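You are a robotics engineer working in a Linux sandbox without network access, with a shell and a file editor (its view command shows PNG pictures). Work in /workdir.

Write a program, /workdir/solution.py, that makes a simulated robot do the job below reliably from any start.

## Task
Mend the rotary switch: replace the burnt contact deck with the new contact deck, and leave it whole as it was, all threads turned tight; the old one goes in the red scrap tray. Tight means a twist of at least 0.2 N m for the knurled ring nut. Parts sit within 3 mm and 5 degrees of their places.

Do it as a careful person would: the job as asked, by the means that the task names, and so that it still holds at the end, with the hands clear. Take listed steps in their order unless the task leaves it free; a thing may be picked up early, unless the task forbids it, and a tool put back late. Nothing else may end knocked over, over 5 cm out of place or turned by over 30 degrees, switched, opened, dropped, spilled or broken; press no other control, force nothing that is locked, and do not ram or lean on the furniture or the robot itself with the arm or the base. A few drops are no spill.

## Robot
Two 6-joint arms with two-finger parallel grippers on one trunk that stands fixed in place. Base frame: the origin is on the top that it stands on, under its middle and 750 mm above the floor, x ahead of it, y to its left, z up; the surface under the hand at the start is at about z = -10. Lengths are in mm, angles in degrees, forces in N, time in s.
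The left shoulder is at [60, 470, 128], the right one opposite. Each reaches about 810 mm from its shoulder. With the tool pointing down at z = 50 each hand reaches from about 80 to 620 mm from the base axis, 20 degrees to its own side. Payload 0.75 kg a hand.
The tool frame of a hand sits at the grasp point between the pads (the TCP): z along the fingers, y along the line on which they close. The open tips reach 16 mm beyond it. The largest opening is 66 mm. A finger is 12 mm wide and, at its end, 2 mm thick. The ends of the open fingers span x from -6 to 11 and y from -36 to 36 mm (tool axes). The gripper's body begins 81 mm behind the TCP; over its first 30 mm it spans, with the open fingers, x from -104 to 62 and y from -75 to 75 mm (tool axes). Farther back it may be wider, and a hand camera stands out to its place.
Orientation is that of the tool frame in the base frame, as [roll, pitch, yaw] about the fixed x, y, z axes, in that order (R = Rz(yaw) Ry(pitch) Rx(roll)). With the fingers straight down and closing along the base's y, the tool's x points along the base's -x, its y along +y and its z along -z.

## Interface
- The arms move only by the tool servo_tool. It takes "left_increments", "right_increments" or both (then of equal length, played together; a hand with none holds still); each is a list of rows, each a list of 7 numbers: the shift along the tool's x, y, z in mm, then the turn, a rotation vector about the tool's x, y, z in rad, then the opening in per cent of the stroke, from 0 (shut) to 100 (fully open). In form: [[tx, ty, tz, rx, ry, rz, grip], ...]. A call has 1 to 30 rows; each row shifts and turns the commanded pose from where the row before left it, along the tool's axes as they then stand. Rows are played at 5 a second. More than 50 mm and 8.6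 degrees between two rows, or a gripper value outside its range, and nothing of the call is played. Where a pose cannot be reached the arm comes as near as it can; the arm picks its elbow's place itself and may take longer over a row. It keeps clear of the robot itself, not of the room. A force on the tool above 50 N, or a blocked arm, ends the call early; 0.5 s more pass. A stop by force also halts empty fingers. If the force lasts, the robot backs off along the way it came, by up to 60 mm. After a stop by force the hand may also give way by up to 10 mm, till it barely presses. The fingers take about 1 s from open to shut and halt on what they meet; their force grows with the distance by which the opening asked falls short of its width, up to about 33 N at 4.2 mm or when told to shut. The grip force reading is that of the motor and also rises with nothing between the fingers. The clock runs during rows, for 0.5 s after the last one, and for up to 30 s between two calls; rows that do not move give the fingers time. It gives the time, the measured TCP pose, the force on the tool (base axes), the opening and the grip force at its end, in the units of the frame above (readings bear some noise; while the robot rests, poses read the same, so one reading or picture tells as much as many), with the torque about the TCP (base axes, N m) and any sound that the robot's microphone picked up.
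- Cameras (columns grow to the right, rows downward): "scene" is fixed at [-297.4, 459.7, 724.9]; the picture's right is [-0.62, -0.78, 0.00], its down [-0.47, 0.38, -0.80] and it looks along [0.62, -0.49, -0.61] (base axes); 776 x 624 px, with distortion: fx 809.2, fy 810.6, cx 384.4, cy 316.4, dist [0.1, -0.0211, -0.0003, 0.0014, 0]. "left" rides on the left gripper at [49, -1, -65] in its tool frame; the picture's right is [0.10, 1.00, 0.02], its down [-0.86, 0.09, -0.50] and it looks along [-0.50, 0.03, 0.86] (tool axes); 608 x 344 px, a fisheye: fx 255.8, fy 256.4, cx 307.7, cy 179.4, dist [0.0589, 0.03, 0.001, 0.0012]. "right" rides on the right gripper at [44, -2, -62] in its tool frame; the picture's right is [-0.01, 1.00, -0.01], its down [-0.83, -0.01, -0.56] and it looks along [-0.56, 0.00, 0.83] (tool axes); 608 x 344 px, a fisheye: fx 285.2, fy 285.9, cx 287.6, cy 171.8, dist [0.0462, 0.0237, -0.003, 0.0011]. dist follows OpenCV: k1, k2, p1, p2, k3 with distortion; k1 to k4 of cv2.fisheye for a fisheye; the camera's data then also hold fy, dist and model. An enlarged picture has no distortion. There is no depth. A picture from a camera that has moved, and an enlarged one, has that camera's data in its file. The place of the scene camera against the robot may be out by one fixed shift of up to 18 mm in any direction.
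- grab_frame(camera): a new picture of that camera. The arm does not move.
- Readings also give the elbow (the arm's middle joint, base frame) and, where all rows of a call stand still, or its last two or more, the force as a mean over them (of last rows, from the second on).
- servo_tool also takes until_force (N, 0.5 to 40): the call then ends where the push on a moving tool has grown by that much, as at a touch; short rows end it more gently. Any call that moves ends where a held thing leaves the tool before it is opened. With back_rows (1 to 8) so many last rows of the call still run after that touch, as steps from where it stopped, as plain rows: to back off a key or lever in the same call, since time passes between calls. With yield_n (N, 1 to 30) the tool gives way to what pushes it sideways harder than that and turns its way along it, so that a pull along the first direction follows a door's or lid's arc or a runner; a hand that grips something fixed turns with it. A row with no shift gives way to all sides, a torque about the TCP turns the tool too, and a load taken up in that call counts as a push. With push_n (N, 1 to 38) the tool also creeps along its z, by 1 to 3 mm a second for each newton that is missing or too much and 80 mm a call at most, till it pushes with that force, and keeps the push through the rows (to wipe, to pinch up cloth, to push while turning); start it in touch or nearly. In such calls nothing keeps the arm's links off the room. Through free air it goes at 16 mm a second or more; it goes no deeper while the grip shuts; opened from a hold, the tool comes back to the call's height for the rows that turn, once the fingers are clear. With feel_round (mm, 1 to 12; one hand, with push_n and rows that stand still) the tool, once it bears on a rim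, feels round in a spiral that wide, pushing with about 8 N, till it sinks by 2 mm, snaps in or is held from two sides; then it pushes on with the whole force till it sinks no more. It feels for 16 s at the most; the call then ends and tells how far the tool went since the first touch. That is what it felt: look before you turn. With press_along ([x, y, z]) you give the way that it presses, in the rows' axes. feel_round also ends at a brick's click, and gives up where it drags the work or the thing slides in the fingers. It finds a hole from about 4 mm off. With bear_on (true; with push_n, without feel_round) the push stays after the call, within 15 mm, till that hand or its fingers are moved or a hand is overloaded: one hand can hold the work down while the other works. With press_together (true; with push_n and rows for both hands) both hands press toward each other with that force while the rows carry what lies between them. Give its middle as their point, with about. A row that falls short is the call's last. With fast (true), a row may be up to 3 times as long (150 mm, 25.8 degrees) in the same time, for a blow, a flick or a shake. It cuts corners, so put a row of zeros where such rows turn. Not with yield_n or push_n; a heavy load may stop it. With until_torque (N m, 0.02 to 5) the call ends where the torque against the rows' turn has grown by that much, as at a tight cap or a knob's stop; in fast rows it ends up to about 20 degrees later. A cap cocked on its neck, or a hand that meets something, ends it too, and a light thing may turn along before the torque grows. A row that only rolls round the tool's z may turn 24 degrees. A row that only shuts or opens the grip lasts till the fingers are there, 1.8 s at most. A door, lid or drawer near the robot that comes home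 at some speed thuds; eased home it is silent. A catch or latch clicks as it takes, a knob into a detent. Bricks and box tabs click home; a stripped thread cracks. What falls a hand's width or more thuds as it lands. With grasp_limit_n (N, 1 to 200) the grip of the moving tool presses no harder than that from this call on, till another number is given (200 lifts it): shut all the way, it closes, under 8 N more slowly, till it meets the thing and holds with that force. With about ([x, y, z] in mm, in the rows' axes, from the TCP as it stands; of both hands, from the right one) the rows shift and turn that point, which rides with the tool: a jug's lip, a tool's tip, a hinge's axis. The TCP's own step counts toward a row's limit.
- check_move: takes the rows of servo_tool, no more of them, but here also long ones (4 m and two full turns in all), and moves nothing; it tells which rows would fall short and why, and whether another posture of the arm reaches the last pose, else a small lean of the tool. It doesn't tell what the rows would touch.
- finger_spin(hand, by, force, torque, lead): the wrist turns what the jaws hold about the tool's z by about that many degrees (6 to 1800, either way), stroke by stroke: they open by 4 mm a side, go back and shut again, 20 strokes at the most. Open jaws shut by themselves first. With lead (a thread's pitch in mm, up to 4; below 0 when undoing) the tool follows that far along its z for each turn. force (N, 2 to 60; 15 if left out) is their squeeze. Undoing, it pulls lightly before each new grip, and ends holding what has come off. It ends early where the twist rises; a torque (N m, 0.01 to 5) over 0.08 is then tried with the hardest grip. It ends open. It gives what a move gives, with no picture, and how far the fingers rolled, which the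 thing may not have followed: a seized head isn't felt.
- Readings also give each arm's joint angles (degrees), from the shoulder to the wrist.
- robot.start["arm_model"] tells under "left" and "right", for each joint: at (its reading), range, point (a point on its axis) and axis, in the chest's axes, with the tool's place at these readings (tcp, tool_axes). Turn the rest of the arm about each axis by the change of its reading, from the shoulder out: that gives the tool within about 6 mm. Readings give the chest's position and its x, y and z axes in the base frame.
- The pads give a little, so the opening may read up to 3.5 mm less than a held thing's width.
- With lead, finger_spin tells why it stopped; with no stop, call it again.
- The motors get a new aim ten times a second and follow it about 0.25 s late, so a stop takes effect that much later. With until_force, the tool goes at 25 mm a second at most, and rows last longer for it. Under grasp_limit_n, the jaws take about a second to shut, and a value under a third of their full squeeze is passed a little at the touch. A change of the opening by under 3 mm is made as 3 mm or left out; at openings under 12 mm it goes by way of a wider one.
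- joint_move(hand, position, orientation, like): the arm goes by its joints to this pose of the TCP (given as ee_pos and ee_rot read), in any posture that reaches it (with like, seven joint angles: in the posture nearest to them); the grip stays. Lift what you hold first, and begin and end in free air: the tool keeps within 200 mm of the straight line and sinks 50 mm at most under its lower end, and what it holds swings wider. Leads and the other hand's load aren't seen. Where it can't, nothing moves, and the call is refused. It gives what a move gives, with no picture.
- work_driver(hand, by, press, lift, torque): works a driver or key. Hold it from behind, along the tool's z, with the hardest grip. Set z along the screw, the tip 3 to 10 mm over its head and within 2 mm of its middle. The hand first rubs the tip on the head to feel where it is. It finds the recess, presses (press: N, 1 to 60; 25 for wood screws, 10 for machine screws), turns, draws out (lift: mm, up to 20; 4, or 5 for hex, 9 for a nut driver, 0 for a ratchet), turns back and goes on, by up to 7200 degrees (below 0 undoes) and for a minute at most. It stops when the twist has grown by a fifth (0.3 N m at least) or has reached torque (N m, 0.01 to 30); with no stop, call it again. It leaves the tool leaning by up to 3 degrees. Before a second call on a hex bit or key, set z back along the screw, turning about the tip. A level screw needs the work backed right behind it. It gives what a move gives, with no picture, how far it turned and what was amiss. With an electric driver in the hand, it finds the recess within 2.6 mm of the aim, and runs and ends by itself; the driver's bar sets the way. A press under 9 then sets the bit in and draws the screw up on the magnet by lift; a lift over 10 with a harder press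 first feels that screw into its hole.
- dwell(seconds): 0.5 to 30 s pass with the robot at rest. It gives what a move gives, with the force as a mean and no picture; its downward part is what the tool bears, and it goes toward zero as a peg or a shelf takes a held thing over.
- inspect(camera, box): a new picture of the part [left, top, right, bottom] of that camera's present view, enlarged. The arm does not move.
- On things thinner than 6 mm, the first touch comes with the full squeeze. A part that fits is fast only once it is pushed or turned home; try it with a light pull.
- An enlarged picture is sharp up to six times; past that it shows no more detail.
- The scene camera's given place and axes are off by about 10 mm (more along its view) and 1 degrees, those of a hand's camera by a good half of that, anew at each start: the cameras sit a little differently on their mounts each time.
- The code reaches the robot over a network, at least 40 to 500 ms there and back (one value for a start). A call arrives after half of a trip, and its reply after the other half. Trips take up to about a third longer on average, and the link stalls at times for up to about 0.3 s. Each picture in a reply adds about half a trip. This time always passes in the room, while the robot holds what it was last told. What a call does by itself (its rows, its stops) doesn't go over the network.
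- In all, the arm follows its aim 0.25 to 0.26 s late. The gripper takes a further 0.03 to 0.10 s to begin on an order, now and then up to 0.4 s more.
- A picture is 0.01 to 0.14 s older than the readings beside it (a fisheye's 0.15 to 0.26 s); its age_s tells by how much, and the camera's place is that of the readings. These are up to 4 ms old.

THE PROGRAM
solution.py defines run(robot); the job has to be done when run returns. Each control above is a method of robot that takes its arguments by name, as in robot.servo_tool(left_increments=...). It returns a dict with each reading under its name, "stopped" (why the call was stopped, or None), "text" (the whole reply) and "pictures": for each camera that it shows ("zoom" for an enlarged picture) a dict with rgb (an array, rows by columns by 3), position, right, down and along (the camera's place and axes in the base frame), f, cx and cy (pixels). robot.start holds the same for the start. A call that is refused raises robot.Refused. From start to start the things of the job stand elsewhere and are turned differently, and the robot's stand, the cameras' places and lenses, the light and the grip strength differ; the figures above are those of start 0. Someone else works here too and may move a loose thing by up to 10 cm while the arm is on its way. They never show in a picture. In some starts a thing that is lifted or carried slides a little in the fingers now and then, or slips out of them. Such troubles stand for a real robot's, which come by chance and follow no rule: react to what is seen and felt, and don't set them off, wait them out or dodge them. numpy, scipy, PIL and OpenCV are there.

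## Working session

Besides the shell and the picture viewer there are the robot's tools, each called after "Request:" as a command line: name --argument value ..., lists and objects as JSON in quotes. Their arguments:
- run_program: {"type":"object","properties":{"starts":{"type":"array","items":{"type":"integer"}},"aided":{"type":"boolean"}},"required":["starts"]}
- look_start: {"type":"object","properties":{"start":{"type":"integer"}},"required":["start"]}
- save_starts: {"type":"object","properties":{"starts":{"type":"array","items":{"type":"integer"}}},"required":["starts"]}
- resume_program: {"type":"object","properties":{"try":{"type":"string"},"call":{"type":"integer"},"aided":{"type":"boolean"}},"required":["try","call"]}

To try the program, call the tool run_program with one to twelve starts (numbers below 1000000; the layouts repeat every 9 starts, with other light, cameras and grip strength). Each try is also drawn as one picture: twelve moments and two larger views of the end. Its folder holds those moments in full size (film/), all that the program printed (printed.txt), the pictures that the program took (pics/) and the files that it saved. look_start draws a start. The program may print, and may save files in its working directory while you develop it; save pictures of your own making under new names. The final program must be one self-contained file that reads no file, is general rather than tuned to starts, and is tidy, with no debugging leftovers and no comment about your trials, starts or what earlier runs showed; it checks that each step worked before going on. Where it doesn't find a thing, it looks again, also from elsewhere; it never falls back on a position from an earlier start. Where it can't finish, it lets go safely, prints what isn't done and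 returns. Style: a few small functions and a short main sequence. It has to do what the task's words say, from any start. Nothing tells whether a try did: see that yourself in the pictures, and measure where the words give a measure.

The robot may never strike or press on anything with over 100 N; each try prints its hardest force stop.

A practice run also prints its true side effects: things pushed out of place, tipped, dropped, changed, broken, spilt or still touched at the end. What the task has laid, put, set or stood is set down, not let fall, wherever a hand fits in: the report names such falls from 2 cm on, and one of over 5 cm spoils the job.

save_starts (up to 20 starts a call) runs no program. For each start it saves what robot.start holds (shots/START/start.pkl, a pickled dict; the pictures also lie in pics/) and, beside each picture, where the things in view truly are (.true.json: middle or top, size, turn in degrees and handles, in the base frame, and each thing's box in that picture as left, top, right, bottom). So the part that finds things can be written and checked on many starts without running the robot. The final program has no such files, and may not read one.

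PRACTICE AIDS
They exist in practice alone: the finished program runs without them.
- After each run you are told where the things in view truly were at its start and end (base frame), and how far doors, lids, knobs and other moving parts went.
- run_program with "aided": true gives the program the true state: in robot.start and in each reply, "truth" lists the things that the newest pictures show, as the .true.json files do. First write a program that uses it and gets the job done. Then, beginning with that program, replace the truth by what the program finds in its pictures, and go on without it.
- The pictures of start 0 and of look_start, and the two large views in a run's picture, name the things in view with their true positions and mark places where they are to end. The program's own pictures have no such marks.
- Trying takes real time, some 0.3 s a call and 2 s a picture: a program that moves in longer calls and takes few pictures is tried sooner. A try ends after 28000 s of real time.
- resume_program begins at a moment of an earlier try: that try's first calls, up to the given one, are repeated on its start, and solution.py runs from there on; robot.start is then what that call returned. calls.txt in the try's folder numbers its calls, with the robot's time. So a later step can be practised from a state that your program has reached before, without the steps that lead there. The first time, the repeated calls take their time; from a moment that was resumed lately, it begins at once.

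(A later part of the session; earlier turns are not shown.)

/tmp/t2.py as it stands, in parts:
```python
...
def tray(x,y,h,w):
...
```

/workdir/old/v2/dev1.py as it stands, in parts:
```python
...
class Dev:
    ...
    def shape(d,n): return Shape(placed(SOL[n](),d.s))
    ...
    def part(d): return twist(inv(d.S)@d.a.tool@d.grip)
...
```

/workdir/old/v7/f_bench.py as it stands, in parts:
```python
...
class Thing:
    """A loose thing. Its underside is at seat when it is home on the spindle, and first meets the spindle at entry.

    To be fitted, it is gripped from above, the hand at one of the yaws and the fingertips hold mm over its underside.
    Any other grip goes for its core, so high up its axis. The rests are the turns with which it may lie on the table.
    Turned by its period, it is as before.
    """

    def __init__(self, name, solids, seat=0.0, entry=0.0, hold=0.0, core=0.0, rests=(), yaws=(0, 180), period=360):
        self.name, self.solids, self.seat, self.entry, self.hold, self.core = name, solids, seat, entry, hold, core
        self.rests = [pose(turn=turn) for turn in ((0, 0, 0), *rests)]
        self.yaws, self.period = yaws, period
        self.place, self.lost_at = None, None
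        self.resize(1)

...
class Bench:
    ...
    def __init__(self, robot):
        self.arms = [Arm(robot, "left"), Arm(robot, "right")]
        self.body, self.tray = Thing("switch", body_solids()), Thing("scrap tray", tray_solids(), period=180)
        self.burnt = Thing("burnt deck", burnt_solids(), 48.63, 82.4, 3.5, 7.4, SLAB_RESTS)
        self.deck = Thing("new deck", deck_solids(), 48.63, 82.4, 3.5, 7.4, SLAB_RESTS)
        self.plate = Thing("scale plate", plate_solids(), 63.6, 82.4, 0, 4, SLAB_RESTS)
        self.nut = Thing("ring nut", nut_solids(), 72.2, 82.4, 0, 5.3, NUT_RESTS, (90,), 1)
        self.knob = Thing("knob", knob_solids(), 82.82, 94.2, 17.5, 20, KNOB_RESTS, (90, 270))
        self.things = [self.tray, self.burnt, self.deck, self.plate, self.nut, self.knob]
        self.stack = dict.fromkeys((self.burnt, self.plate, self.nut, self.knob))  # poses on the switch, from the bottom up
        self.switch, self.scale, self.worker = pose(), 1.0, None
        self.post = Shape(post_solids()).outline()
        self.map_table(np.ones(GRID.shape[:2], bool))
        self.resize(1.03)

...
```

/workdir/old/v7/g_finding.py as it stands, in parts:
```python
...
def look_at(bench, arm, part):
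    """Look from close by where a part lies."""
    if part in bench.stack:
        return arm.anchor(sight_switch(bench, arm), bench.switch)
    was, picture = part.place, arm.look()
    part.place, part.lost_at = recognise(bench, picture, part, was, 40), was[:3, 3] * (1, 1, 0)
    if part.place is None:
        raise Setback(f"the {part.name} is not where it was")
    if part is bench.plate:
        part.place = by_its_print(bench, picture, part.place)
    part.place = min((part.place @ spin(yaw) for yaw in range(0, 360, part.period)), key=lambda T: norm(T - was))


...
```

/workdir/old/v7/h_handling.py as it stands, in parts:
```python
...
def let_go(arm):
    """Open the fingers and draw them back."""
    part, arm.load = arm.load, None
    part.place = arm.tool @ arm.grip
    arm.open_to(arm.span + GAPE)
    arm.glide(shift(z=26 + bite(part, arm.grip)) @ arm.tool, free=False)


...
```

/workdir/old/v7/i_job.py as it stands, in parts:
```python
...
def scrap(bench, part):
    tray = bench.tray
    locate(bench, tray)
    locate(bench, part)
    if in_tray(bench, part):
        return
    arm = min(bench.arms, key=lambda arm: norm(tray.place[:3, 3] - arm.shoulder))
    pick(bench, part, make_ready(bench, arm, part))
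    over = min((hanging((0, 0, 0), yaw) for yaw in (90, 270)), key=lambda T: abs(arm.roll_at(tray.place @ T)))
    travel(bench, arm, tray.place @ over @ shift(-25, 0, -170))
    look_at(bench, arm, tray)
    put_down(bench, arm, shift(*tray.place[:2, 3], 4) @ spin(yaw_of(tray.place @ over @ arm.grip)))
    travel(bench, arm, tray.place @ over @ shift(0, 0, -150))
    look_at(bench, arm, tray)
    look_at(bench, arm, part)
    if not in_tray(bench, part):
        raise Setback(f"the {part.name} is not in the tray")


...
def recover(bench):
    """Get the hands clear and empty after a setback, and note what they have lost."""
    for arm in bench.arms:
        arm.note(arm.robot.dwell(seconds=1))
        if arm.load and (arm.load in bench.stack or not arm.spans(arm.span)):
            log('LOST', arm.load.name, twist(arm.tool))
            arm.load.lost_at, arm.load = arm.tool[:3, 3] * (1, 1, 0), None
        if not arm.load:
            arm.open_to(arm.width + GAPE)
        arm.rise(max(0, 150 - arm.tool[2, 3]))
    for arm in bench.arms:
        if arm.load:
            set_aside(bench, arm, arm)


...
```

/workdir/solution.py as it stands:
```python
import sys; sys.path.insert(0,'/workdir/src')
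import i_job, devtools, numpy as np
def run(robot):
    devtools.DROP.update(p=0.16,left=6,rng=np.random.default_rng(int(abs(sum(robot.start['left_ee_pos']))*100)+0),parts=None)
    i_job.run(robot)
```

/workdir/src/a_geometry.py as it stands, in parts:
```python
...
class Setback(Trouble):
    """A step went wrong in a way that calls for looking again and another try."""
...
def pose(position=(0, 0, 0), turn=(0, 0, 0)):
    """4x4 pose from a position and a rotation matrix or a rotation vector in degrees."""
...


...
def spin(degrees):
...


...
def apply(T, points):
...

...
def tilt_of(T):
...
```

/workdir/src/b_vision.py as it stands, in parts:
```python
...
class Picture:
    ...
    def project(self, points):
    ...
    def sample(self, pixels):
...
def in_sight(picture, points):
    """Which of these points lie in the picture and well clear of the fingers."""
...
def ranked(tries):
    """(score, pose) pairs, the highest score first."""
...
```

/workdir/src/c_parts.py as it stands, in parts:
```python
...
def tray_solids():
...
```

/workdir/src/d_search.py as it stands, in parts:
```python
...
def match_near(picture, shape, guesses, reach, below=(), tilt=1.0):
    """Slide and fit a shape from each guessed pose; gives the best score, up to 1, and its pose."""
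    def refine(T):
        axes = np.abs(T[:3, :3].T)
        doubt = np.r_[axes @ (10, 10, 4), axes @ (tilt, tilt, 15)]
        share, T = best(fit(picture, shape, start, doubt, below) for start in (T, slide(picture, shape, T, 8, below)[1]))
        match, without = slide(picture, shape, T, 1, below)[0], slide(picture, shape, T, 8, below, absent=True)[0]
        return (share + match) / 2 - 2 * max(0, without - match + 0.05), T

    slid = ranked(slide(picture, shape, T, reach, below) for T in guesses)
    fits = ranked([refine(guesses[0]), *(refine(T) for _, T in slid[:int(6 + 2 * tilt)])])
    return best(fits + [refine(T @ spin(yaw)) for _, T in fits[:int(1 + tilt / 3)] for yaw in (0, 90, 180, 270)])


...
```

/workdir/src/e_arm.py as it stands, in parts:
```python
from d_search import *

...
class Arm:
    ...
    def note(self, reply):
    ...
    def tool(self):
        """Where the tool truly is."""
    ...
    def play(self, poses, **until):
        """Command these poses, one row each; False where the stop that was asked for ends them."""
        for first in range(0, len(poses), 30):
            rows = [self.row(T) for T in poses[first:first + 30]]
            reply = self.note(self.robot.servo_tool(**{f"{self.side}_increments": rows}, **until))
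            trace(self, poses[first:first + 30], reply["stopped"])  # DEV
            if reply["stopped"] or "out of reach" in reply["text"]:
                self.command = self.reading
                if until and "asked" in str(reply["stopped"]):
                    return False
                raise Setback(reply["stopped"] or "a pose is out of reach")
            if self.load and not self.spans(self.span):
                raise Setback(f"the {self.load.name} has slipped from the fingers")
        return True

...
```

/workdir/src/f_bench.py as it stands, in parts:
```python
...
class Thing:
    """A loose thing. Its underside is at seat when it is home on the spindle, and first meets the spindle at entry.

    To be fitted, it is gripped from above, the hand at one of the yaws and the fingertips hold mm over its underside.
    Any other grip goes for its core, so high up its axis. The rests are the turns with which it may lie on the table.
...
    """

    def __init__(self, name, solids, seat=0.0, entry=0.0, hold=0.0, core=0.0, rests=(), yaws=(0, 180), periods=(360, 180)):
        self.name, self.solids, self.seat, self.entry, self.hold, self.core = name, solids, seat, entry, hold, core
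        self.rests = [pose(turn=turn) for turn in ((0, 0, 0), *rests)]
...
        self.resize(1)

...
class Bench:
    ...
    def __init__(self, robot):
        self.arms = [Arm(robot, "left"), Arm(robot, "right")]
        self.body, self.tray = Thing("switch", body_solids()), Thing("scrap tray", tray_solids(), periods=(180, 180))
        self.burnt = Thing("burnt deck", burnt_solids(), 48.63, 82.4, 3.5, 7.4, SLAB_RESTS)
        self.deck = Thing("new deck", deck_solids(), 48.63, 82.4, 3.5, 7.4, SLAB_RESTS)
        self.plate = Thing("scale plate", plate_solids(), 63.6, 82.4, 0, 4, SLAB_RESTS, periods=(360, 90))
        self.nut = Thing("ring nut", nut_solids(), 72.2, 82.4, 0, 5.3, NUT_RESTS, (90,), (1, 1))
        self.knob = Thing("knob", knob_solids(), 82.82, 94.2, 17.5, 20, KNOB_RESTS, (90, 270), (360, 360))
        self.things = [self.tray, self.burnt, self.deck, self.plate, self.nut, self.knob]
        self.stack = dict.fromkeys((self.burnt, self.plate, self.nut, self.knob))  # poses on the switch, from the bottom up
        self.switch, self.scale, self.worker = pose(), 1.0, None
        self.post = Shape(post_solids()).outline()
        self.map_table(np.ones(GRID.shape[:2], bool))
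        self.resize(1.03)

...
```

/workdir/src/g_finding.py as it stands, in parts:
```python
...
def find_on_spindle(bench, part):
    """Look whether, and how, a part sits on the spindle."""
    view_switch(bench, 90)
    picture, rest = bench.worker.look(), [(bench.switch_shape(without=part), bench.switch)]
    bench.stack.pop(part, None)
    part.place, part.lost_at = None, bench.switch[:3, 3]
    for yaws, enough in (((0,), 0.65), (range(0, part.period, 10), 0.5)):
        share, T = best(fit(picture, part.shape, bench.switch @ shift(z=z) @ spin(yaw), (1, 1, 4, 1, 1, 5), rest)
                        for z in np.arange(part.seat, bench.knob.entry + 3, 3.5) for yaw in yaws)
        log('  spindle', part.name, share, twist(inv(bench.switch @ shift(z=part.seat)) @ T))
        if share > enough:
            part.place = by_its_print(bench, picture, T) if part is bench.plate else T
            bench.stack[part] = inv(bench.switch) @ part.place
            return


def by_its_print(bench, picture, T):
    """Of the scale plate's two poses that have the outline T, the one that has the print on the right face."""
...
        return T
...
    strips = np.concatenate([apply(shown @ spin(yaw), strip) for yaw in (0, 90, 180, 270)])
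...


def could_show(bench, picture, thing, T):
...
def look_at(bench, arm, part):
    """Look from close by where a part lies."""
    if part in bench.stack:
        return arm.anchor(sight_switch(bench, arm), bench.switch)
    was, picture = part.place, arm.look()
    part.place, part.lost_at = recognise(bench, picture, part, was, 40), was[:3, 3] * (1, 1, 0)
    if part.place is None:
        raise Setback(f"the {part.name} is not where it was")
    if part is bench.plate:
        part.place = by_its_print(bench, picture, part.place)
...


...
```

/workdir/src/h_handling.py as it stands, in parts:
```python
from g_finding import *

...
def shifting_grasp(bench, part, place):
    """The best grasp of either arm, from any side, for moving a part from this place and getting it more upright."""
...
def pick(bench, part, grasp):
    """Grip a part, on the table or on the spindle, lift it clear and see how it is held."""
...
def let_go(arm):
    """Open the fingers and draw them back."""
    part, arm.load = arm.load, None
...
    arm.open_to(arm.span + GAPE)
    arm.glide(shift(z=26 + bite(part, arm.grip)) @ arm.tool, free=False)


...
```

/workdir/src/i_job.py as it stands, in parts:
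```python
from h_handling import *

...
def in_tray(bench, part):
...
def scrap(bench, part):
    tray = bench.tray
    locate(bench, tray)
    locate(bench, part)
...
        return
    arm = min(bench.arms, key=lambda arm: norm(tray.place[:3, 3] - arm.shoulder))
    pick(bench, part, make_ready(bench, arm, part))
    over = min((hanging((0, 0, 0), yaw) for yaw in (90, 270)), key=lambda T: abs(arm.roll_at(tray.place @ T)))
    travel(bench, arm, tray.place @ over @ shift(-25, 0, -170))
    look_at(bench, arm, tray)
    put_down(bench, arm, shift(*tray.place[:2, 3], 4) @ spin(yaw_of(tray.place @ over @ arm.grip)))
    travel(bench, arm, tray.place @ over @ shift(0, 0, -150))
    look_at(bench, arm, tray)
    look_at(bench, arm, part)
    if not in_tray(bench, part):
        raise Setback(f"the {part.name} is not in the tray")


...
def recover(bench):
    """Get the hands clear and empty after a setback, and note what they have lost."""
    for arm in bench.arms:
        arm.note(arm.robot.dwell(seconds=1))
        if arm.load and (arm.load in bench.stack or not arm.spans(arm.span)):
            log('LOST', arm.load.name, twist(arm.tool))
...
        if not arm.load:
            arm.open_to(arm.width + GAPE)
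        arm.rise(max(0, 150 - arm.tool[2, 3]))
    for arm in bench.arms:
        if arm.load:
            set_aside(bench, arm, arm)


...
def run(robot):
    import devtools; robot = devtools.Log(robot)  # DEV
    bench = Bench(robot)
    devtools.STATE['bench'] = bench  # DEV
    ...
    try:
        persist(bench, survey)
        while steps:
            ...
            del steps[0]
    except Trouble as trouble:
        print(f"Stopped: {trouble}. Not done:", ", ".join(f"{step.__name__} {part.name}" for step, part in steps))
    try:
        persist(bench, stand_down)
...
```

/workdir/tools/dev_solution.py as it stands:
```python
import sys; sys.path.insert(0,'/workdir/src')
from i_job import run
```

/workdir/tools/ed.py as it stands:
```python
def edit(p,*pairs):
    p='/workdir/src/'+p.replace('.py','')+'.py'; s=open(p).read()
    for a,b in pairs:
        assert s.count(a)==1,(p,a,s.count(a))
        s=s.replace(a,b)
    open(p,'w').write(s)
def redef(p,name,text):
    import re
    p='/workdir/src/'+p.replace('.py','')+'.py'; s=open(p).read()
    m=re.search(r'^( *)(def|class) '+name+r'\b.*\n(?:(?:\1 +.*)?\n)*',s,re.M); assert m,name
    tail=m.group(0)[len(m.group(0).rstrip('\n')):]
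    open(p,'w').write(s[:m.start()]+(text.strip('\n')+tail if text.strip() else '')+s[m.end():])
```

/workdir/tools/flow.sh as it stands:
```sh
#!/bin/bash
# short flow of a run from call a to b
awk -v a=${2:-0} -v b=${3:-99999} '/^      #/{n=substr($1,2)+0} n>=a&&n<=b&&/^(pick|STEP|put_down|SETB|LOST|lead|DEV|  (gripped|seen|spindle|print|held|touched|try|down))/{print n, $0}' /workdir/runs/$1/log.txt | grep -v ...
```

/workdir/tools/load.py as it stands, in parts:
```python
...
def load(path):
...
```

```bash
cd /workdir && grep -n "snap\|fallen" src/*.py && python - <<'EOF'
import sys; sys.path.insert(0,'tools')
from ed import *
redef('g_finding','by_its_print','''
def by_its_print(bench, picture, T):
    """Of the scale plate's two poses that have the outline T, the one that has the print on the right face."""
    middle = bench.plate.shape.middle
    eye, over = apply(inv(T), picture.place[:3, 3]) - middle, T @ pose(middle, (0, 180, 0)) @ pose(-middle)
    if abs(eye[2]) < 0.25 * norm(eye):
        return T
    shown, hidden = (T, over) if eye[2] > 0 else (over, T)
    strip = np.array([[(x, y, 7.9) for x in np.arange(-9, 9, 0.5)] for y in np.arange(17, 24, 0.5)]) * bench.scale
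    strips = np.concatenate([apply(shown @ spin(yaw), strip) for yaw in (0, 90, 180, 270)])
    red = picture.sample(picture.project(strips))[..., 0]
    ink = red < 0.85 * cv2.morphologyEx(red, cv2.MORPH_CLOSE, np.ones((1, 9)))
    log('  print', ink[in_sight(picture, strips)].mean())
    return shown if ink[in_sight(picture, strips)].mean() > 0.04 else hidden
''')
edit('g_finding',('''    part.place = min((part.place @ spin(yaw) for yaw in range(0, 360, part.period)), key=lambda T: norm(T - was))
''','''    period = part.period if tilt_of(part.place) < 30 else part.outline_period
    part.place = min((part.place @ spin(yaw) for yaw in range(0, 360, period)), key=lambda T: norm(T - was))
'''))
edit('f_bench',
('''    Turned by its period, it is as before.''','''    Turned by the first of its periods it is as before, and by the second its outline is.'''),
('''yaws=(0, 180), period=360):''','''yaws=(0, 180), periods=(360, 180)):'''),
('''        self.yaws, self.period = yaws, period
        self.place, self.lost_at = None, None
''','''        self.yaws, (self.period, self.outline_period) = yaws, periods
        self.place, self.lost_at, self.fallen = None, None, False
'''),
('''tray_solids(), period=180)''','''tray_solids(), periods=(180, 180))'''),
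('''63.6, 82.4, 0, 4, SLAB_RESTS)''','''63.6, 82.4, 0, 4, SLAB_RESTS, periods=(360, 90))'''),
('''NUT_RESTS, (90,), 1)''','''NUT_RESTS, (90,), (1, 1))'''),
('''KNOB_RESTS, (90, 270))''','''KNOB_RESTS, (90, 270), (360, 360))'''))
edit('h_handling',('''    part.place = arm.tool @ arm.grip
''','''    part.place, part.fallen = arm.tool @ arm.grip, False
'''))
edit('i_job',('''            arm.load.lost_at, arm.load = arm.tool[:3, 3] * (1, 1, 0), None
''','''            arm.load.lost_at, arm.load.fallen, arm.load = arm.tool[:3, 3] * (1, 1, 0), True, None
'''),('''    if in_tray(bench, part):
        return
    arm = min(bench.arms, key=lambda arm: norm(tray.place[:3, 3] - arm.shoulder))
''','''    if in_tray(bench, part) and not (part.fallen and shifting_grasp(bench, part, part.place).cost < 40):
        return
    arm = min(bench.arms, key=lambda arm: norm(tray.place[:3, 3] - arm.shoulder))
'''))
EOF
ls runs/040_start4[678]/state_*.bin | tr '\n' ' '; tools/flow.sh 040_start47 420 460; tools/flow.sh 040_start48 350 400
```

```text
src/e_arm.py:206:        """Push straight down, ever harder up to force N, and ease off again; tells whether something has snapped home."""
src/e_arm.py:211:            if "snap" in self.sound or self.force[2] > force:
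src/e_arm.py:215:        return "snap" in self.sound
src/i_job.py:10:    """Whether a part is seen to sit straight on the spindle, less than slack mm over this depth; the knob must have snapped."""
src/i_job.py:16:    return part is not bench.knob or "snap" in bench.worker.sound
src/i_job.py:49:    """Push the held knob until it snaps onto the shaft, rocking it between the pushes."""
src/i_job.py:125:    """See that a part which has fallen doesn't stay on or beside the switch."""
runs/040_start46/state_0.bin runs/040_start46/state_133.bin runs/040_start46/state_215.bin runs/040_start46/state_232.bin runs/040_start46/state_274.bin runs/040_start46/state_295.bin runs/040_start46/state_395.bin runs/040_start46/state_430.bin runs/040_start46/state_557.bin runs/040_start46/state_601.bin runs/040_start46/state_660.bin runs/040_start46/state_760.bin runs/040_start46/state_843.bin runs/040_start46/state_855.bin runs/040_start46/state_872.bin runs/040_start46/state_884.bin runs/040_start46/state_903.bin runs/040_start46/state_95.bin runs/040_start47/state_0.bin runs/040_start47/state_1011.bin runs/040_start47/state_119.bin runs/040_start47/state_135.bin runs/040_start47/state_224.bin runs/040_start47/state_247.bin runs/040_start47/state_356.bin runs/040_start47/state_401.bin runs/040_start47/state_428.bin runs/040_start47/state_445.bin runs/040_start47/state_468.bin runs/040_start47/state_510.bin runs/040_start47/state_557.bin runs/040_start47/state_774.bin runs/040_start47/state_841.bin runs/040_start47/state_95.bin runs/040_start47/state_958.bin runs/040_start48/state_0.bin runs/040_start48/state_116.bin runs/040_start48/state_132.bin runs/040_start48/state_230.bin runs/040_start48/state_258.bin runs/040_start48/state_297.bin runs/040_start48/state_324.bin runs/040_start48/state_356.bin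 runs/040_start48/state_383.bin runs/040_start48/state_461.bin runs/040_start48/state_605.bin runs/040_start48/state_625.bin runs/040_start48/state_633.bin runs/040_start48/state_690.bin runs/040_start48/state_704.bin runs/040_start48/state_776.bin runs/040_start48/state_887.bin runs/040_start48/state_948.bin runs/040_start48/state_95.bin 426 held burnt deck 0.72 moved [0.1 0.0 0.0 0.0 0.1 -0.2] in tool [2.3 -0.0 19.2] w 44.2
427 DEV drop burnt deck 12 14
428 SETBACK the burnt deck has slipped from the fingers
428 STEP scrap burnt deck
431 LOST burnt deck [270.7 -356.92 166.9 18.2 -178.9 -1.3]
434 lead burnt deck [270.7 -356.92 0. ] right 1.29
440 lead burnt deck [245.92 -362.5 -1.6] right 1.73
445 seen burnt deck 0.78 [14.1 25.2 8.3 -0.2 0.7 -171.2]
445 seen more (0,) 0.81 [260.0 -337.3 6.6] 0.51
445 STEP put_on new deck
450 pick right new deck 180.0 0.0 0.27 [243.2 -174. 2.1 0.1 0.1 -74.4]
456 seen new deck 0.83 [1.3 1.7 -1.7 -0.7 -0.4 0.1]
456 seen more (0,) 0.82 [245.2 -174.8 0.3] 0.74
459 seen new deck 0.84 [0.0 0.3 -0.0 -0.1 -0.0 0.0]
459 seen more (0,) 0.84 [245.5 -174.7 0.3] 0.94
350 held burnt deck 0.65 moved [0.0 0.0 -0.2 0.0 0.2 0.0] in tool [1.5 -0.0 21.4] w 43.6
355 seen scrap tray 0.83 [-1.9 1.5 5.1 1.2 0.4 179.5]
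355 put_down right burnt deck [332.35 -152.8 4. 0. 0. 170.2] 0.0
355 DEV drop burnt deck 0 2
356 SETBACK the burnt deck has slipped from the fingers
356 STEP scrap burnt deck
359 LOST burnt deck [333.95 -154.0 149.1 -15.5 -178.9 0.5]
362 lead burnt deck [333.95 -154.0 0. ] right 0.29
368 lead burnt deck [388. -180. 0.] right 0.4
373 seen burnt deck -0.23 [20.5 44.7 -0.2 -0.0 0. 80.1]
373 seen more (0,) -0.28 [408.5 -135.2 -0.2] 0.01
373 seen more (20, 45) 0.17 [394.1 -157.7 24.6] 126.27
373 lead burnt deck [396. -132. 0.] right 0.42
378 seen burnt deck -0.32 [12.0 3.2 0.4 0. 0.0 81.3]
378 seen more (0,) 0.02 [414.4 -144.7 25.3] 90.58
378 seen more (20, 45) 0.39 [410.4 -127.6 19.3] 62.57
378 lead burnt deck [332.35 -152.8 5.6] right 0.29
383 seen burnt deck 0.77 [8.9 -33.8 -2.8 -1.9 0.7 154.8]
383 seen more (0,) 0.78 [341.2 -186.7 2.7] 1.51
383 STEP put_on new deck
383 pick right new deck 90.0 20.0 1.61 [108.4 -18.2 -0.2 -0.0 0. -71.2]
388 seen new deck 0.88 [4.2 -5.7 -3.1 -0.4 0.5 -0.2]
393 seen new deck 0.88 [0.8 0.1 0.0 -0.0 -0.1 0.0]
```

```bash
cd /workdir && cp tools/dev_resume.py solution.py
```

```text
(no output)
```

Request:
resume_program --try "040_start46" --call 843 --aided true

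```text
start 46: the program ran to its end; ended at 1689 s after 185 calls; force stops 0; side effects: none; picture: runs/041_start46/film.png
truly, at the start (base frame, mm): new contact deck middle [185.0, -53.0, 2.0], turned -48.0 degrees; scale plate middle [296.0, 90.0, 61.0], turned -84.0 degrees; knurled ring nut middle [296.0, 90.0, 72.0], turned -5.0 degrees; pointer knob middle [297.0, 90.0, 90.0], turned -84.0 degrees; burnt contact deck middle [296.0, 90.0, 50.0], turned -84.0 degrees; red scrap tray top [277.0, -198.0, -2.0], turned -100.0 degrees; red scrap tray middle [277.0, -198.0, 6.0], turned -100.0 degrees; switch leaflet middle [552.0, 61.0, 122.0], turned -89.0 degrees
truly, at the end (base frame, mm): new contact deck middle [295.0, 90.0, 50.0], turned -84.0 degrees; scale plate middle [173.0, 147.0, -2.0], turned -77.0 degrees; knurled ring nut middle [90.0, 145.0, -1.0], turned 71.0 degrees; pointer knob middle [288.0, 229.0, 7.0], turned -135.0 degrees; burnt contact deck middle [275.0, -197.0, 5.0], turned 170.0 degrees; red scrap tray top [277.0, -198.0, -2.0], turned -100.0 degrees; red scrap tray middle [277.0, -198.0, 6.0], turned -100.0 degrees; switch leaflet middle [552.0, 61.0, 122.0], turned -89.0 degrees
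resuming 040_start46 843
```

Request:
resume_program --try "040_start47" --call 428 --aided true

```text
start 47: the program ran to its end; ended at 740 s after 106 calls; force stops 0; side effects: wr burnt was dropped, not set down; picture: runs/042_start47/film.png
truly, at the start (base frame, mm): new contact deck middle [242.0, -172.0, -1.0], turned -74.0 degrees; scale plate middle [307.0, -19.0, 60.0], turned -104.0 degrees; knurled ring nut middle [307.0, -19.0, 70.0], turned -162.0 degrees; pointer knob middle [308.0, -19.0, 89.0], turned -104.0 degrees; burnt contact deck middle [307.0, -19.0, 48.0], turned -104.0 degrees; red scrap tray top [246.0, -361.0, -5.0], turned -79.0 degrees; red scrap tray middle [246.0, -361.0, 2.0], turned -79.0 degrees
truly, at the end (base frame, mm): new contact deck middle [242.0, -172.0, -1.0], turned -74.0 degrees; scale plate middle [150.0, -110.0, -5.0], turned -106.0 degrees; knurled ring nut middle [380.0, -292.0, -4.0], turned 98.0 degrees; pointer knob middle [346.0, -217.0, 4.0], turned -63.0 degrees; burnt contact deck middle [242.0, -360.0, 3.0], turned -169.0 degrees; red scrap tray top [247.0, -361.0, -5.0], turned -79.0 degrees; red scrap tray middle [247.0, -361.0, 2.0], turned -79.0 degrees; switch leaflet middle [533.0, 47.0, 132.0], turned -95.0 degrees
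resuming 040_start47 428
```

Request:
resume_program --try "040_start48" --call 356 --aided true

```text
start 48: the program ran to its end; ended at 678 s after 122 calls; force stops 0; side effects: wr burnt was dropped, not set down; picture: runs/043_start48/film.png
truly, at the start (base frame, mm): new contact deck middle [114.0, -14.0, 5.0], turned -70.0 degrees; scale plate middle [305.0, 25.0, 65.0], turned -102.0 degrees; knurled ring nut middle [305.0, 25.0, 75.0], turned 155.0 degrees; pointer knob middle [306.0, 25.0, 94.0], turned -102.0 degrees; burnt contact deck middle [305.0, 25.0, 54.0], turned -102.0 degrees; red scrap tray top [335.0, -136.0, 2.0], turned -99.0 degrees; red scrap tray middle [335.0, -136.0, 10.0], turned -99.0 degrees; switch leaflet middle [592.0, 64.0, 121.0], turned -100.0 degrees
truly, at the end (base frame, mm): new contact deck middle [114.0, -14.0, 5.0], turned -70.0 degrees; scale plate middle [360.0, -43.0, 7.0], turned -171.0 degrees; knurled ring nut middle [187.0, 152.0, 3.0], turned 161.0 degrees; pointer knob middle [281.0, 172.0, 10.0], turned -136.0 degrees; burnt contact deck middle [337.0, -141.0, 9.0], turned 171.0 degrees; red scrap tray top [336.0, -139.0, 2.0], turned -98.0 degrees; red scrap tray middle [336.0, -139.0, 10.0], turned -98.0 degrees; switch leaflet middle [592.0, 64.0, 121.0], turned -100.0 degrees
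resuming 040_start48 356
```

```bash
cd /workdir && ls -d runs/04*; for r in 041_start46 042_start47 043_start48; do echo == $r; tools/flow.sh $r 0 9999 'seen|held|spindle'; done
```

```text
runs/040_start45
runs/040_start46
runs/040_start47
runs/040_start48
runs/041_start46
runs/042_start47
runs/043_start48
== 041_start46
849 STEP put_on new deck
849 pick right new deck -0.0 62.0 3.27 [177.5 42.8 25.3 -111.8 26.9 106.0]
878 gripped 43.9 44.08 [0.5 -0.4 -0.6 -0.0 0.3 0.1]
881 put_down right new deck [169.48 42.4 6.7 -19.6 9.0 134.8] 16.91
903 touched at [2.43 -0.7 1.2 -0.6 -0.2 -0.2 ]
905 pick right new deck -90.0 0.0 1.3 [168.11 44.8 7.1 -19.6 8.0 134.7]
925 gripped 48.6 49.46 [0.7 0.6 0.2 -0.1 -0.0 -0.1]
928 put_down right new deck [168. 43.99 0.0 -0.0 -0.1 -74.7 ] 0.12
949 touched at [-4.22 2.3 -0.5 0.3 0.5 -0.1]
959 pick left new deck -0.0 0.0 0.07 [169.2 48.6 -0.4 0.6 0.1 -74.8]
974 gripped 43.9 44.08 [0.4 1.4 0.0 -0.0 0.0 0.1]
989 try 0 [0. 0.] [-0.69 -0.3 85.3 -0.0 0.1 0.0]
1009 down [0.99 0.0 48.8 0.0 0.0 0.2] 48.1 [2.9 -3.9 12.6]
1019 STEP stand_down
== 042_start47
431 LOST burnt deck [270.7 -356.92 166.8 18.2 -178.9 -1.3]
434 STEP scrap burnt deck
434 lead burnt deck [270.7 -356.92 0. ] right 1.29
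440 lead burnt deck [245.92 -362.5 -1.6] right 1.73
445 pick right burnt deck 180.0 20.0 1.72 [260.3 -337.4 6.7 -0.2 0.7 -171.3]
466 gripped 44.4 45.05 [1.1 0.3 -0.7 -0.2 0.1 0.1]
469 put_down right burnt deck [408.03 -376.0 0.1 0.1 -0.3 -135.4] 0.28
483 touched at [-0.83 0.3 3.6 0.0 -0.1 -0.2]
485 pick right burnt deck 180.0 0.0 0.18 [408.8 -375.6 3.7 -0.0 -0.4 -135.6]
496 gripped 44.4 45.05 [0.4 0.9 -1.5 -0.0 0.0 -0.0]
504 put_down right burnt deck [245.02 -360.8 4. -0. -0. -169.4] 0.0
518 touched at [0.62 0.9 1.5 -0.1 0.1 0.9]
525 STEP stand_down
== 043_start48
359 LOST burnt deck [334.15 -153.9 149.0 -15.5 -178.9 0.5]
362 STEP scrap burnt deck
362 lead burnt deck [334.15 -153.9 0. ] right 0.29
368 lead burnt deck [396. -136. 0.] right 0.42
373 lead burnt deck [384. -196. 0.] right 0.39
378 lead burnt deck [332.35 -152.8 5.6] right 0.29
383 pick right burnt deck -0.0 20.0 19.39 [341.4 -186.5 2.8 -2.2 0.5 154.8]
403 gripped 43.8 44.87 [1.1 2.5 -1.6 -0.3 -0.4 0.0]
406 put_down right burnt deck [204. -136.01 0.0 0.0 0.1 164.9] 0.08
422 touched at [2.8 2.2 -0.07 0.2 0.6 0.5]
424 pick right burnt deck 180.0 0.0 0.44 [200.7 -137.4 -0.0 -0.9 0.5 165.4]
439 gripped 43.8 44.87 [-0.3 -0.1 0.6 0.0 -0.0 0.0]
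447 put_down right burnt deck [333.31 -155.7 4. 0. 0. 170.7] 0.0
462 touched at [0.75 -1.2 0.4 -0.3 -0.0 0.0]
469 STEP stand_down
```

```bash
cd /workdir && python - <<'EOF'
import sys; sys.path.insert(0,'tools')
from ed import *
edit('e_arm',('''            rows = [self.row(T) for T in poses[first:first + 30]]
            reply = self.note(self.robot.servo_tool(**{f"{self.side}_increments": rows}, **until))
''','''            before, rows = self.command, [self.row(T) for T in poses[first:first + 30]]
            try:
                reply = self.note(self.robot.servo_tool(**{f"{self.side}_increments": rows}, **until))
            except self.robot.Refused as refusal:
                self.command = before
                raise Setback(refusal) from refusal
'''))
edit('d_search',('''    fits = ranked([refine(guesses[0]), *(refine(T) for _, T in slid[:int(6 + 2 * tilt)])])
''','''    fits = ranked(refine(T) for T in guesses[:1] + [T for _, T in slid[:int(6 + 2 * tilt)]])
'''))
edit('i_job',('''    except Trouble as trouble:
        print(f"Stopped: {trouble}. Not done:", ", ".join(f"{step.__name__} {part.name}" for step, part in steps))
''','''    except (Trouble, robot.Refused) as trouble:
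        undone = [f"{step.__name__.replace('_', ' ')} the {part.name}" for step, part in steps]
        print(f"Stopped: {trouble}. Still to do: {', '.join(undone)}.")
'''),('''    except Trouble as trouble:
        print(f"The hands are not clear: {trouble}")''','''    except (Trouble, robot.Refused) as trouble:
        print(f"The hands are not clear: {trouble}.")'''))
EOF
cp tools/dev_solution.py solution.py; cat > tools/sum.sh <<'EOF'
#!/bin/bash
# setbacks and retries of a run number
for d in $(ls -dv /workdir/runs/$1_start*); do echo "== $(basename $d) $(grep -a '^worker' $d/log.txt | cut -d' ' -f2) s$(grep -a '^measure' $d/log.txt | cut -d' ' -f2) m$(grep -a '^mount' $d/log.txt | cut -d' ' -f2 | tr '\n' ' ')$(grep -a '^  tight' $d/log.txt) tries $(grep -ac '^  try' $d/log.txt) snap $(grep -a 'heard: snap' $d/log.txt | sed 's/.*F \[[^,]*,[^,]*, \([^]]*\)\].*/\1/')"; awk '/^STEP/{s=$0} /^      #/{n=$1} /^(SETBACK|LOST)/{print n, substr(s,6), "|", substr($0,1,110)}' $d/log.txt; done
EOF
```

```text
(no output)
```

Request:
run_program --starts '[57,59,60,61,62,63,64,65,66,67,68,69]' --aided true

```text
start 57: the program ran to its end; ended at 943 s after 735 calls; force stops 0; side effects: none; picture: runs/044_start57/film.png
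truly, at the start (base frame, mm): new contact deck middle [114.0, -14.0, 5.0], turned -70.0 degrees; scale plate middle [305.0, 25.0, 65.0], turned -102.0 degrees; knurled ring nut middle [305.0, 25.0, 75.0], turned 155.0 degrees; pointer knob middle [306.0, 25.0, 94.0], turned -102.0 degrees; burnt contact deck middle [305.0, 25.0, 54.0], turned -102.0 degrees; red scrap tray top [335.0, -136.0, 2.0], turned -99.0 degrees; red scrap tray middle [335.0, -136.0, 10.0], turned -99.0 degrees; switch leaflet middle [592.0, 64.0, 121.0], turned -100.0 degrees
truly, at the end (base frame, mm): new contact deck middle [305.0, 25.0, 54.0], turned -103.0 degrees; scale plate middle [304.0, 25.0, 65.0], turned -102.0 degrees; knurled ring nut middle [305.0, 25.0, 75.0], turned 167.0 degrees; pointer knob middle [306.0, 25.0, 94.0], turned -102.0 degrees; burnt contact deck middle [341.0, -142.0, 9.0], turned 170.0 degrees; red scrap tray top [335.0, -139.0, 2.0], turned -99.0 degrees; red scrap tray middle [335.0, -139.0, 10.0], turned -99.0 degrees; switch leaflet middle [592.0, 64.0, 121.0], turned -100.0 degrees

start 59: the program ran to its end; ended at 931 s after 707 calls; force stops 0; side effects: none; picture: runs/044_start59/film.png
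truly, at the start (base frame, mm): new contact deck middle [133.0, -4.0, 2.0], turned -87.0 degrees; scale plate middle [298.0, 71.0, 64.0], turned -86.0 degrees; knurled ring nut middle [298.0, 71.0, 75.0], turned -127.0 degrees; pointer knob middle [298.0, 71.0, 94.0], turned -86.0 degrees; burnt contact deck middle [298.0, 71.0, 52.0], turned -86.0 degrees; red scrap tray top [392.0, -260.0, -2.0], turned -68.0 degrees; switch leaflet middle [498.0, 184.0, 132.0], turned -69.0 degrees; red scrap tray middle [392.0, -260.0, 5.0], turned -68.0 degrees
truly, at the end (base frame, mm): new contact deck middle [297.0, 71.0, 52.0], turned -86.0 degrees; scale plate middle [297.0, 72.0, 64.0], turned -86.0 degrees; knurled ring nut middle [298.0, 71.0, 74.0], turned -49.0 degrees; pointer knob middle [298.0, 71.0, 94.0], turned -86.0 degrees; burnt contact deck middle [389.0, -259.0, 6.0], turned -160.0 degrees; red scrap tray top [392.0, -260.0, -2.0], turned -68.0 degrees; red scrap tray middle [392.0, -260.0, 5.0], turned -68.0 degrees; switch leaflet middle [499.0, 184.0, 132.0], turned -69.0 degrees

start 60: the program ran to its end; ended at 1099 s after 756 calls; force stops 0; side effects: none; picture: runs/044_start60/film.png
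truly, at the start (base frame, mm): new contact deck middle [200.0, -138.0, 4.0], turned -80.0 degrees; scale plate middle [310.0, 11.0, 64.0], turned -101.0 degrees; knurled ring nut middle [310.0, 11.0, 73.0], turned 38.0 degrees; pointer knob middle [311.0, 11.0, 93.0], turned -101.0 degrees; burnt contact deck middle [310.0, 11.0, 52.0], turned -101.0 degrees; red scrap tray top [435.0, -273.0, 0.0], turned -128.0 degrees; switch leaflet middle [477.0, 76.0, 134.0], turned -100.0 degrees; red scrap tray middle [435.0, -273.0, 8.0], turned -128.0 degrees
truly, at the end (base frame, mm): new contact deck middle [310.0, 11.0, 52.0], turned -101.0 degrees; scale plate middle [310.0, 11.0, 64.0], turned -102.0 degrees; knurled ring nut middle [310.0, 11.0, 73.0], turned -136.0 degrees; pointer knob middle [311.0, 11.0, 93.0], turned -101.0 degrees; burnt contact deck middle [434.0, -269.0, 8.0], turned 142.0 degrees; red scrap tray top [435.0, -273.0, 0.0], turned -128.0 degrees; red scrap tray middle [435.0, -273.0, 8.0], turned -128.0 degrees; switch leaflet middle [477.0, 76.0, 134.0], turned -99.0 degrees

start 61: the program ran to its end; ended at 907 s after 708 calls; force stops 0; side effects: none; picture: runs/044_start61/film.png
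truly, at the start (base frame, mm): new contact deck middle [119.0, -58.0, 4.0], turned -100.0 degrees; scale plate middle [326.0, 17.0, 65.0], turned -100.0 degrees; knurled ring nut middle [326.0, 17.0, 76.0], turned 168.0 degrees; pointer knob middle [327.0, 17.0, 94.0], turned -100.0 degrees; burnt contact deck middle [326.0, 17.0, 53.0], turned -100.0 degrees; red scrap tray top [364.0, -238.0, 0.0], turned -105.0 degrees; switch leaflet middle [506.0, 65.0, 134.0], turned -98.0 degrees; red scrap tray middle [364.0, -238.0, 8.0], turned -105.0 degrees
truly, at the end (base frame, mm): new contact deck middle [326.0, 17.0, 53.0], turned -100.0 degrees; scale plate middle [326.0, 17.0, 65.0], turned -100.0 degrees; knurled ring nut middle [326.0, 17.0, 74.0], turned -100.0 degrees; pointer knob middle [327.0, 17.0, 94.0], turned -100.0 degrees; burnt contact deck middle [367.0, -236.0, 8.0], turned 165.0 degrees; red scrap tray top [364.0, -238.0, 0.0], turned -105.0 degrees; red scrap tray middle [364.0, -238.0, 8.0], turned -105.0 degrees; switch leaflet middle [506.0, 65.0, 134.0], turned -98.0 degrees

start 62: the program ran to its end; ended at 1194 s after 834 calls; force stops 0; side effects: none; picture: runs/044_start62/film.png
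truly, at the start (base frame, mm): new contact deck middle [248.0, -45.0, 1.0], turned -114.0 degrees; scale plate middle [292.0, 84.0, 61.0], turned -87.0 degrees; knurled ring nut middle [292.0, 84.0, 72.0], turned -58.0 degrees; pointer knob middle [293.0, 84.0, 90.0], turned -87.0 degrees; burnt contact deck middle [292.0, 84.0, 49.0], turned -87.0 degrees; red scrap tray top [411.0, -163.0, -3.0], turned -88.0 degrees; switch leaflet middle [485.0, 187.0, 122.0], turned -78.0 degrees; red scrap tray middle [411.0, -163.0, 5.0], turned -88.0 degrees
truly, at the end (base frame, mm): new contact deck middle [292.0, 83.0, 49.0], turned -87.0 degrees; scale plate middle [292.0, 83.0, 61.0], turned -87.0 degrees; knurled ring nut middle [292.0, 84.0, 70.0], turned -30.0 degrees; pointer knob middle [293.0, 84.0, 90.0], turned -87.0 degrees; burnt contact deck middle [410.0, -158.0, 5.0], turned -177.0 degrees; red scrap tray top [411.0, -163.0, -3.0], turned -88.0 degrees; switch leaflet middle [485.0, 187.0, 122.0], turned -78.0 degrees; red scrap tray middle [411.0, -163.0, 5.0], turned -88.0 degrees

start 63: the program ran to its end; ended at 948 s after 671 calls; force stops 0; side effects: none; picture: runs/044_start63/film.png
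truly, at the start (base frame, mm): new contact deck middle [193.0, -26.0, -2.0], turned -24.0 degrees; scale plate middle [300.0, 106.0, 60.0], turned -82.0 degrees; knurled ring nut middle [300.0, 106.0, 71.0], turned -3.0 degrees; pointer knob middle [301.0, 106.0, 90.0], turned -82.0 degrees; burnt contact deck middle [300.0, 106.0, 48.0], turned -82.0 degrees; red scrap tray top [287.0, -186.0, -6.0], turned -86.0 degrees; switch leaflet middle [494.0, 223.0, 114.0], turned -85.0 degrees; red scrap tray middle [287.0, -186.0, 1.0], turned -86.0 degrees
truly, at the end (base frame, mm): new contact deck middle [300.0, 106.0, 48.0], turned -80.0 degrees; scale plate middle [300.0, 106.0, 60.0], turned -80.0 degrees; knurled ring nut middle [300.0, 106.0, 69.0], turned 73.0 degrees; pointer knob middle [301.0, 106.0, 90.0], turned -82.0 degrees; burnt contact deck middle [285.0, -187.0, 2.0], turned -176.0 degrees; red scrap tray top [287.0, -186.0, -6.0], turned -86.0 degrees; red scrap tray middle [287.0, -186.0, 1.0], turned -86.0 degrees; switch leaflet middle [494.0, 223.0, 114.0], turned -85.0 degrees

start 64: the program ran to its end; ended at 1033 s after 677 calls; force stops 0; side effects: none; picture: runs/044_start64/film.png
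truly, at the start (base frame, mm): new contact deck middle [185.0, -53.0, 2.0], turned -48.0 degrees; scale plate middle [296.0, 90.0, 61.0], turned -84.0 degrees; knurled ring nut middle [296.0, 90.0, 72.0], turned -5.0 degrees; pointer knob middle [297.0, 90.0, 90.0], turned -84.0 degrees; burnt contact deck middle [296.0, 90.0, 50.0], turned -84.0 degrees; red scrap tray top [277.0, -198.0, -2.0], turned -100.0 degrees; red scrap tray middle [277.0, -198.0, 6.0], turned -100.0 degrees; switch leaflet middle [552.0, 61.0, 122.0], turned -89.0 degrees
truly, at the end (base frame, mm): new contact deck middle [296.0, 89.0, 50.0], turned -84.0 degrees; scale plate middle [296.0, 89.0, 61.0], turned -84.0 degrees; knurled ring nut middle [296.0, 90.0, 71.0], turned -31.0 degrees; pointer knob middle [297.0, 90.0, 90.0], turned -85.0 degrees; burnt contact deck middle [275.0, -198.0, 5.0], turned 171.0 degrees; red scrap tray top [277.0, -198.0, -2.0], turned -100.0 degrees; red scrap tray middle [277.0, -198.0, 6.0], turned -100.0 degrees; switch leaflet middle [552.0, 61.0, 122.0], turned -89.0 degrees

start 65: the program ran to its end; ended at 832 s after 662 calls; force stops 0; side effects: none; picture: runs/044_start65/film.png
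truly, at the start (base frame, mm): new contact deck middle [242.0, -172.0, -1.0], turned -74.0 degrees; scale plate middle [307.0, -19.0, 60.0], turned -104.0 degrees; knurled ring nut middle [307.0, -19.0, 70.0], turned -162.0 degrees; pointer knob middle [308.0, -19.0, 89.0], turned -104.0 degrees; burnt contact deck middle [307.0, -19.0, 48.0], turned -104.0 degrees; red scrap tray top [246.0, -361.0, -5.0], turned -79.0 degrees; red scrap tray middle [246.0, -361.0, 2.0], turned -79.0 degrees
truly, at the end (base frame, mm): new contact deck middle [307.0, -18.0, 48.0], turned -102.0 degrees; scale plate middle [307.0, -19.0, 60.0], turned -102.0 degrees; knurled ring nut middle [307.0, -19.0, 69.0], turned 87.0 degrees; pointer knob middle [308.0, -19.0, 89.0], turned -103.0 degrees; burnt contact deck middle [236.0, -363.0, 3.0], turned -168.0 degrees; red scrap tray top [246.0, -361.0, -5.0], turned -79.0 degrees; red scrap tray middle [246.0, -361.0, 2.0], turned -79.0 degrees; switch leaflet middle [533.0, 47.0, 132.0], turned -95.0 degrees

start 66: the program ran to its end; ended at 1116 s after 726 calls; force stops 0; side effects: none; picture: runs/044_start66/film.png
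truly, at the start (base frame, mm): new contact deck middle [114.0, -14.0, 5.0], turned -70.0 degrees; scale plate middle [305.0, 25.0, 65.0], turned -102.0 degrees; knurled ring nut middle [305.0, 25.0, 75.0], turned 155.0 degrees; pointer knob middle [306.0, 25.0, 94.0], turned -102.0 degrees; burnt contact deck middle [305.0, 25.0, 54.0], turned -102.0 degrees; red scrap tray top [335.0, -136.0, 2.0], turned -99.0 degrees; red scrap tray middle [335.0, -136.0, 10.0], turned -99.0 degrees; switch leaflet middle [592.0, 64.0, 121.0], turned -100.0 degrees
truly, at the end (base frame, mm): new contact deck middle [305.0, 24.0, 54.0], turned -102.0 degrees; scale plate middle [305.0, 24.0, 65.0], turned -102.0 degrees; knurled ring nut middle [305.0, 25.0, 75.0], turned 139.0 degrees; pointer knob middle [306.0, 25.0, 94.0], turned -102.0 degrees; burnt contact deck middle [337.0, -139.0, 9.0], turned 170.0 degrees; red scrap tray top [335.0, -136.0, 2.0], turned -99.0 degrees; red scrap tray middle [335.0, -136.0, 10.0], turned -99.0 degrees; switch leaflet middle [592.0, 64.0, 121.0], turned -100.0 degrees

start 67: the program ran to its end; ended at 940 s after 710 calls; force stops 0; side effects: none; picture: runs/044_start67/film.png
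truly, at the start (base frame, mm): new contact deck middle [176.0, -25.0, 2.0], turned -53.0 degrees; scale plate middle [240.0, 93.0, 66.0], turned -76.0 degrees; knurled ring nut middle [240.0, 93.0, 77.0], turned 163.0 degrees; pointer knob middle [240.0, 94.0, 97.0], turned -76.0 degrees; burnt contact deck middle [240.0, 93.0, 54.0], turned -76.0 degrees; red scrap tray top [369.0, -160.0, -2.0], turned -91.0 degrees; switch leaflet middle [440.0, 226.0, 132.0], turned -71.0 degrees; red scrap tray middle [369.0, -160.0, 5.0], turned -91.0 degrees
truly, at the end (base frame, mm): new contact deck middle [240.0, 93.0, 54.0], turned -77.0 degrees; scale plate middle [240.0, 93.0, 66.0], turned -77.0 degrees; knurled ring nut middle [240.0, 93.0, 76.0], turned 83.0 degrees; pointer knob middle [240.0, 94.0, 97.0], turned -76.0 degrees; burnt contact deck middle [367.0, -168.0, 6.0], turned 178.0 degrees; red scrap tray top [369.0, -160.0, -2.0], turned -91.0 degrees; switch leaflet middle [440.0, 226.0, 132.0], turned -71.0 degrees; red scrap tray middle [369.0, -160.0, 5.0], turned -91.0 degrees

start 68: the program ran to its end; ended at 907 s after 695 calls; force stops 0; side effects: none; picture: runs/044_start68/film.png
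truly, at the start (base frame, mm): new contact deck middle [133.0, -4.0, 2.0], turned -87.0 degrees; scale plate middle [298.0, 71.0, 64.0], turned -86.0 degrees; knurled ring nut middle [298.0, 71.0, 75.0], turned -127.0 degrees; pointer knob middle [298.0, 71.0, 94.0], turned -86.0 degrees; burnt contact deck middle [298.0, 71.0, 52.0], turned -86.0 degrees; red scrap tray top [392.0, -260.0, -2.0], turned -68.0 degrees; switch leaflet middle [498.0, 184.0, 132.0], turned -69.0 degrees; red scrap tray middle [392.0, -260.0, 5.0], turned -68.0 degrees
truly, at the end (base frame, mm): new contact deck middle [297.0, 72.0, 52.0], turned -86.0 degrees; scale plate middle [298.0, 72.0, 64.0], turned -86.0 degrees; knurled ring nut middle [298.0, 71.0, 74.0], turned -43.0 degrees; pointer knob middle [298.0, 71.0, 94.0], turned -86.0 degrees; burnt contact deck middle [386.0, -262.0, 6.0], turned -160.0 degrees; red scrap tray top [392.0, -260.0, -2.0], turned -68.0 degrees; red scrap tray middle [392.0, -260.0, 5.0], turned -68.0 degrees; switch leaflet middle [498.0, 184.0, 132.0], turned -69.0 degrees

start 69: the program ran to its end; ended at 890 s after 709 calls; force stops 0; side effects: none; picture: runs/044_start69/film.png
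truly, at the start (base frame, mm): new contact deck middle [200.0, -138.0, 4.0], turned -80.0 degrees; scale plate middle [310.0, 11.0, 64.0], turned -101.0 degrees; knurled ring nut middle [310.0, 11.0, 73.0], turned 38.0 degrees; pointer knob middle [311.0, 11.0, 93.0], turned -101.0 degrees; burnt contact deck middle [310.0, 11.0, 52.0], turned -101.0 degrees; red scrap tray top [435.0, -273.0, 0.0], turned -128.0 degrees; switch leaflet middle [477.0, 76.0, 134.0], turned -100.0 degrees; red scrap tray middle [435.0, -273.0, 8.0], turned -128.0 degrees
truly, at the end (base frame, mm): new contact deck middle [310.0, 11.0, 52.0], turned -101.0 degrees; scale plate middle [310.0, 12.0, 64.0], turned -100.0 degrees; knurled ring nut middle [310.0, 11.0, 73.0], turned -165.0 degrees; pointer knob middle [311.0, 11.0, 93.0], turned -101.0 degrees; burnt contact deck middle [435.0, -274.0, 8.0], turned 142.0 degrees; red scrap tray top [435.0, -273.0, 0.0], turned -128.0 degrees; red scrap tray middle [435.0, -273.0, 8.0], turned -128.0 degrees; switch leaflet middle [488.0, 67.0, 134.0], turned -96.0 degrees
```

```bash
cd /workdir && tools/sum.sh 044
```

```text
== 044_start57 left s1.01 m1.0 1.0   tight 0.57 0.05 0.36 tries 4 snap 34.9
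#373 put_on new deck | SETBACK the new deck calls for another grasp
== 044_start59 left s1.03 m0.99 0.99   tight 0.46 0.04 0.36 tries 4 snap 32.0
== 044_start60 left s0.98 m0.97 1.0   tight 0.58 0.03 0.36 tries 4 snap 29.8
#476 put_on scale plate | SETBACK the scale plate calls for another grasp
#494 put_on scale plate | SETBACK the scale plate calls for another grasp
== 044_start61 left s1.0 m1.0 0.99   tight 0.55 0.06 0.36 tries 5 snap 28.6
== 044_start62 left s0.99 m0.96 0.99   tight 0.48 0.04 0.36 tries 4 snap 26.9
#448 put_on scale plate | SETBACK the scale plate is not where it was
== 044_start63 left s1.03 m0.96 0.99   tight 0.61 0.05 0.36 tries 4 snap 32.7
== 044_start64 left s0.99 m0.96 0.99   tight 0.52 0.04 0.36 tries 4 snap 13.8
== 044_start65 right s1.01 m1.0 1.0   tight 0.49 0.06 0.36 tries 4 snap 22.6
== 044_start66 left s1.01 m0.99 0.99   tight 0.58 0.05 0.36 tries 4 snap 16.9
#365 put_on new deck | SETBACK the new deck calls for another grasp
== 044_start67 left s1.06 m0.98 0.99   tight 0.47 0.07 0.36 tries 4 snap 27.6
== 044_start68 left s1.03 m0.99 0.99   tight 0.51 0.06 0.36 tries 4 snap 26.5
== 044_start69 left s0.98 m1.0 0.98   tight 0.55 0.06 0.36 tries 4 snap 16.2
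```

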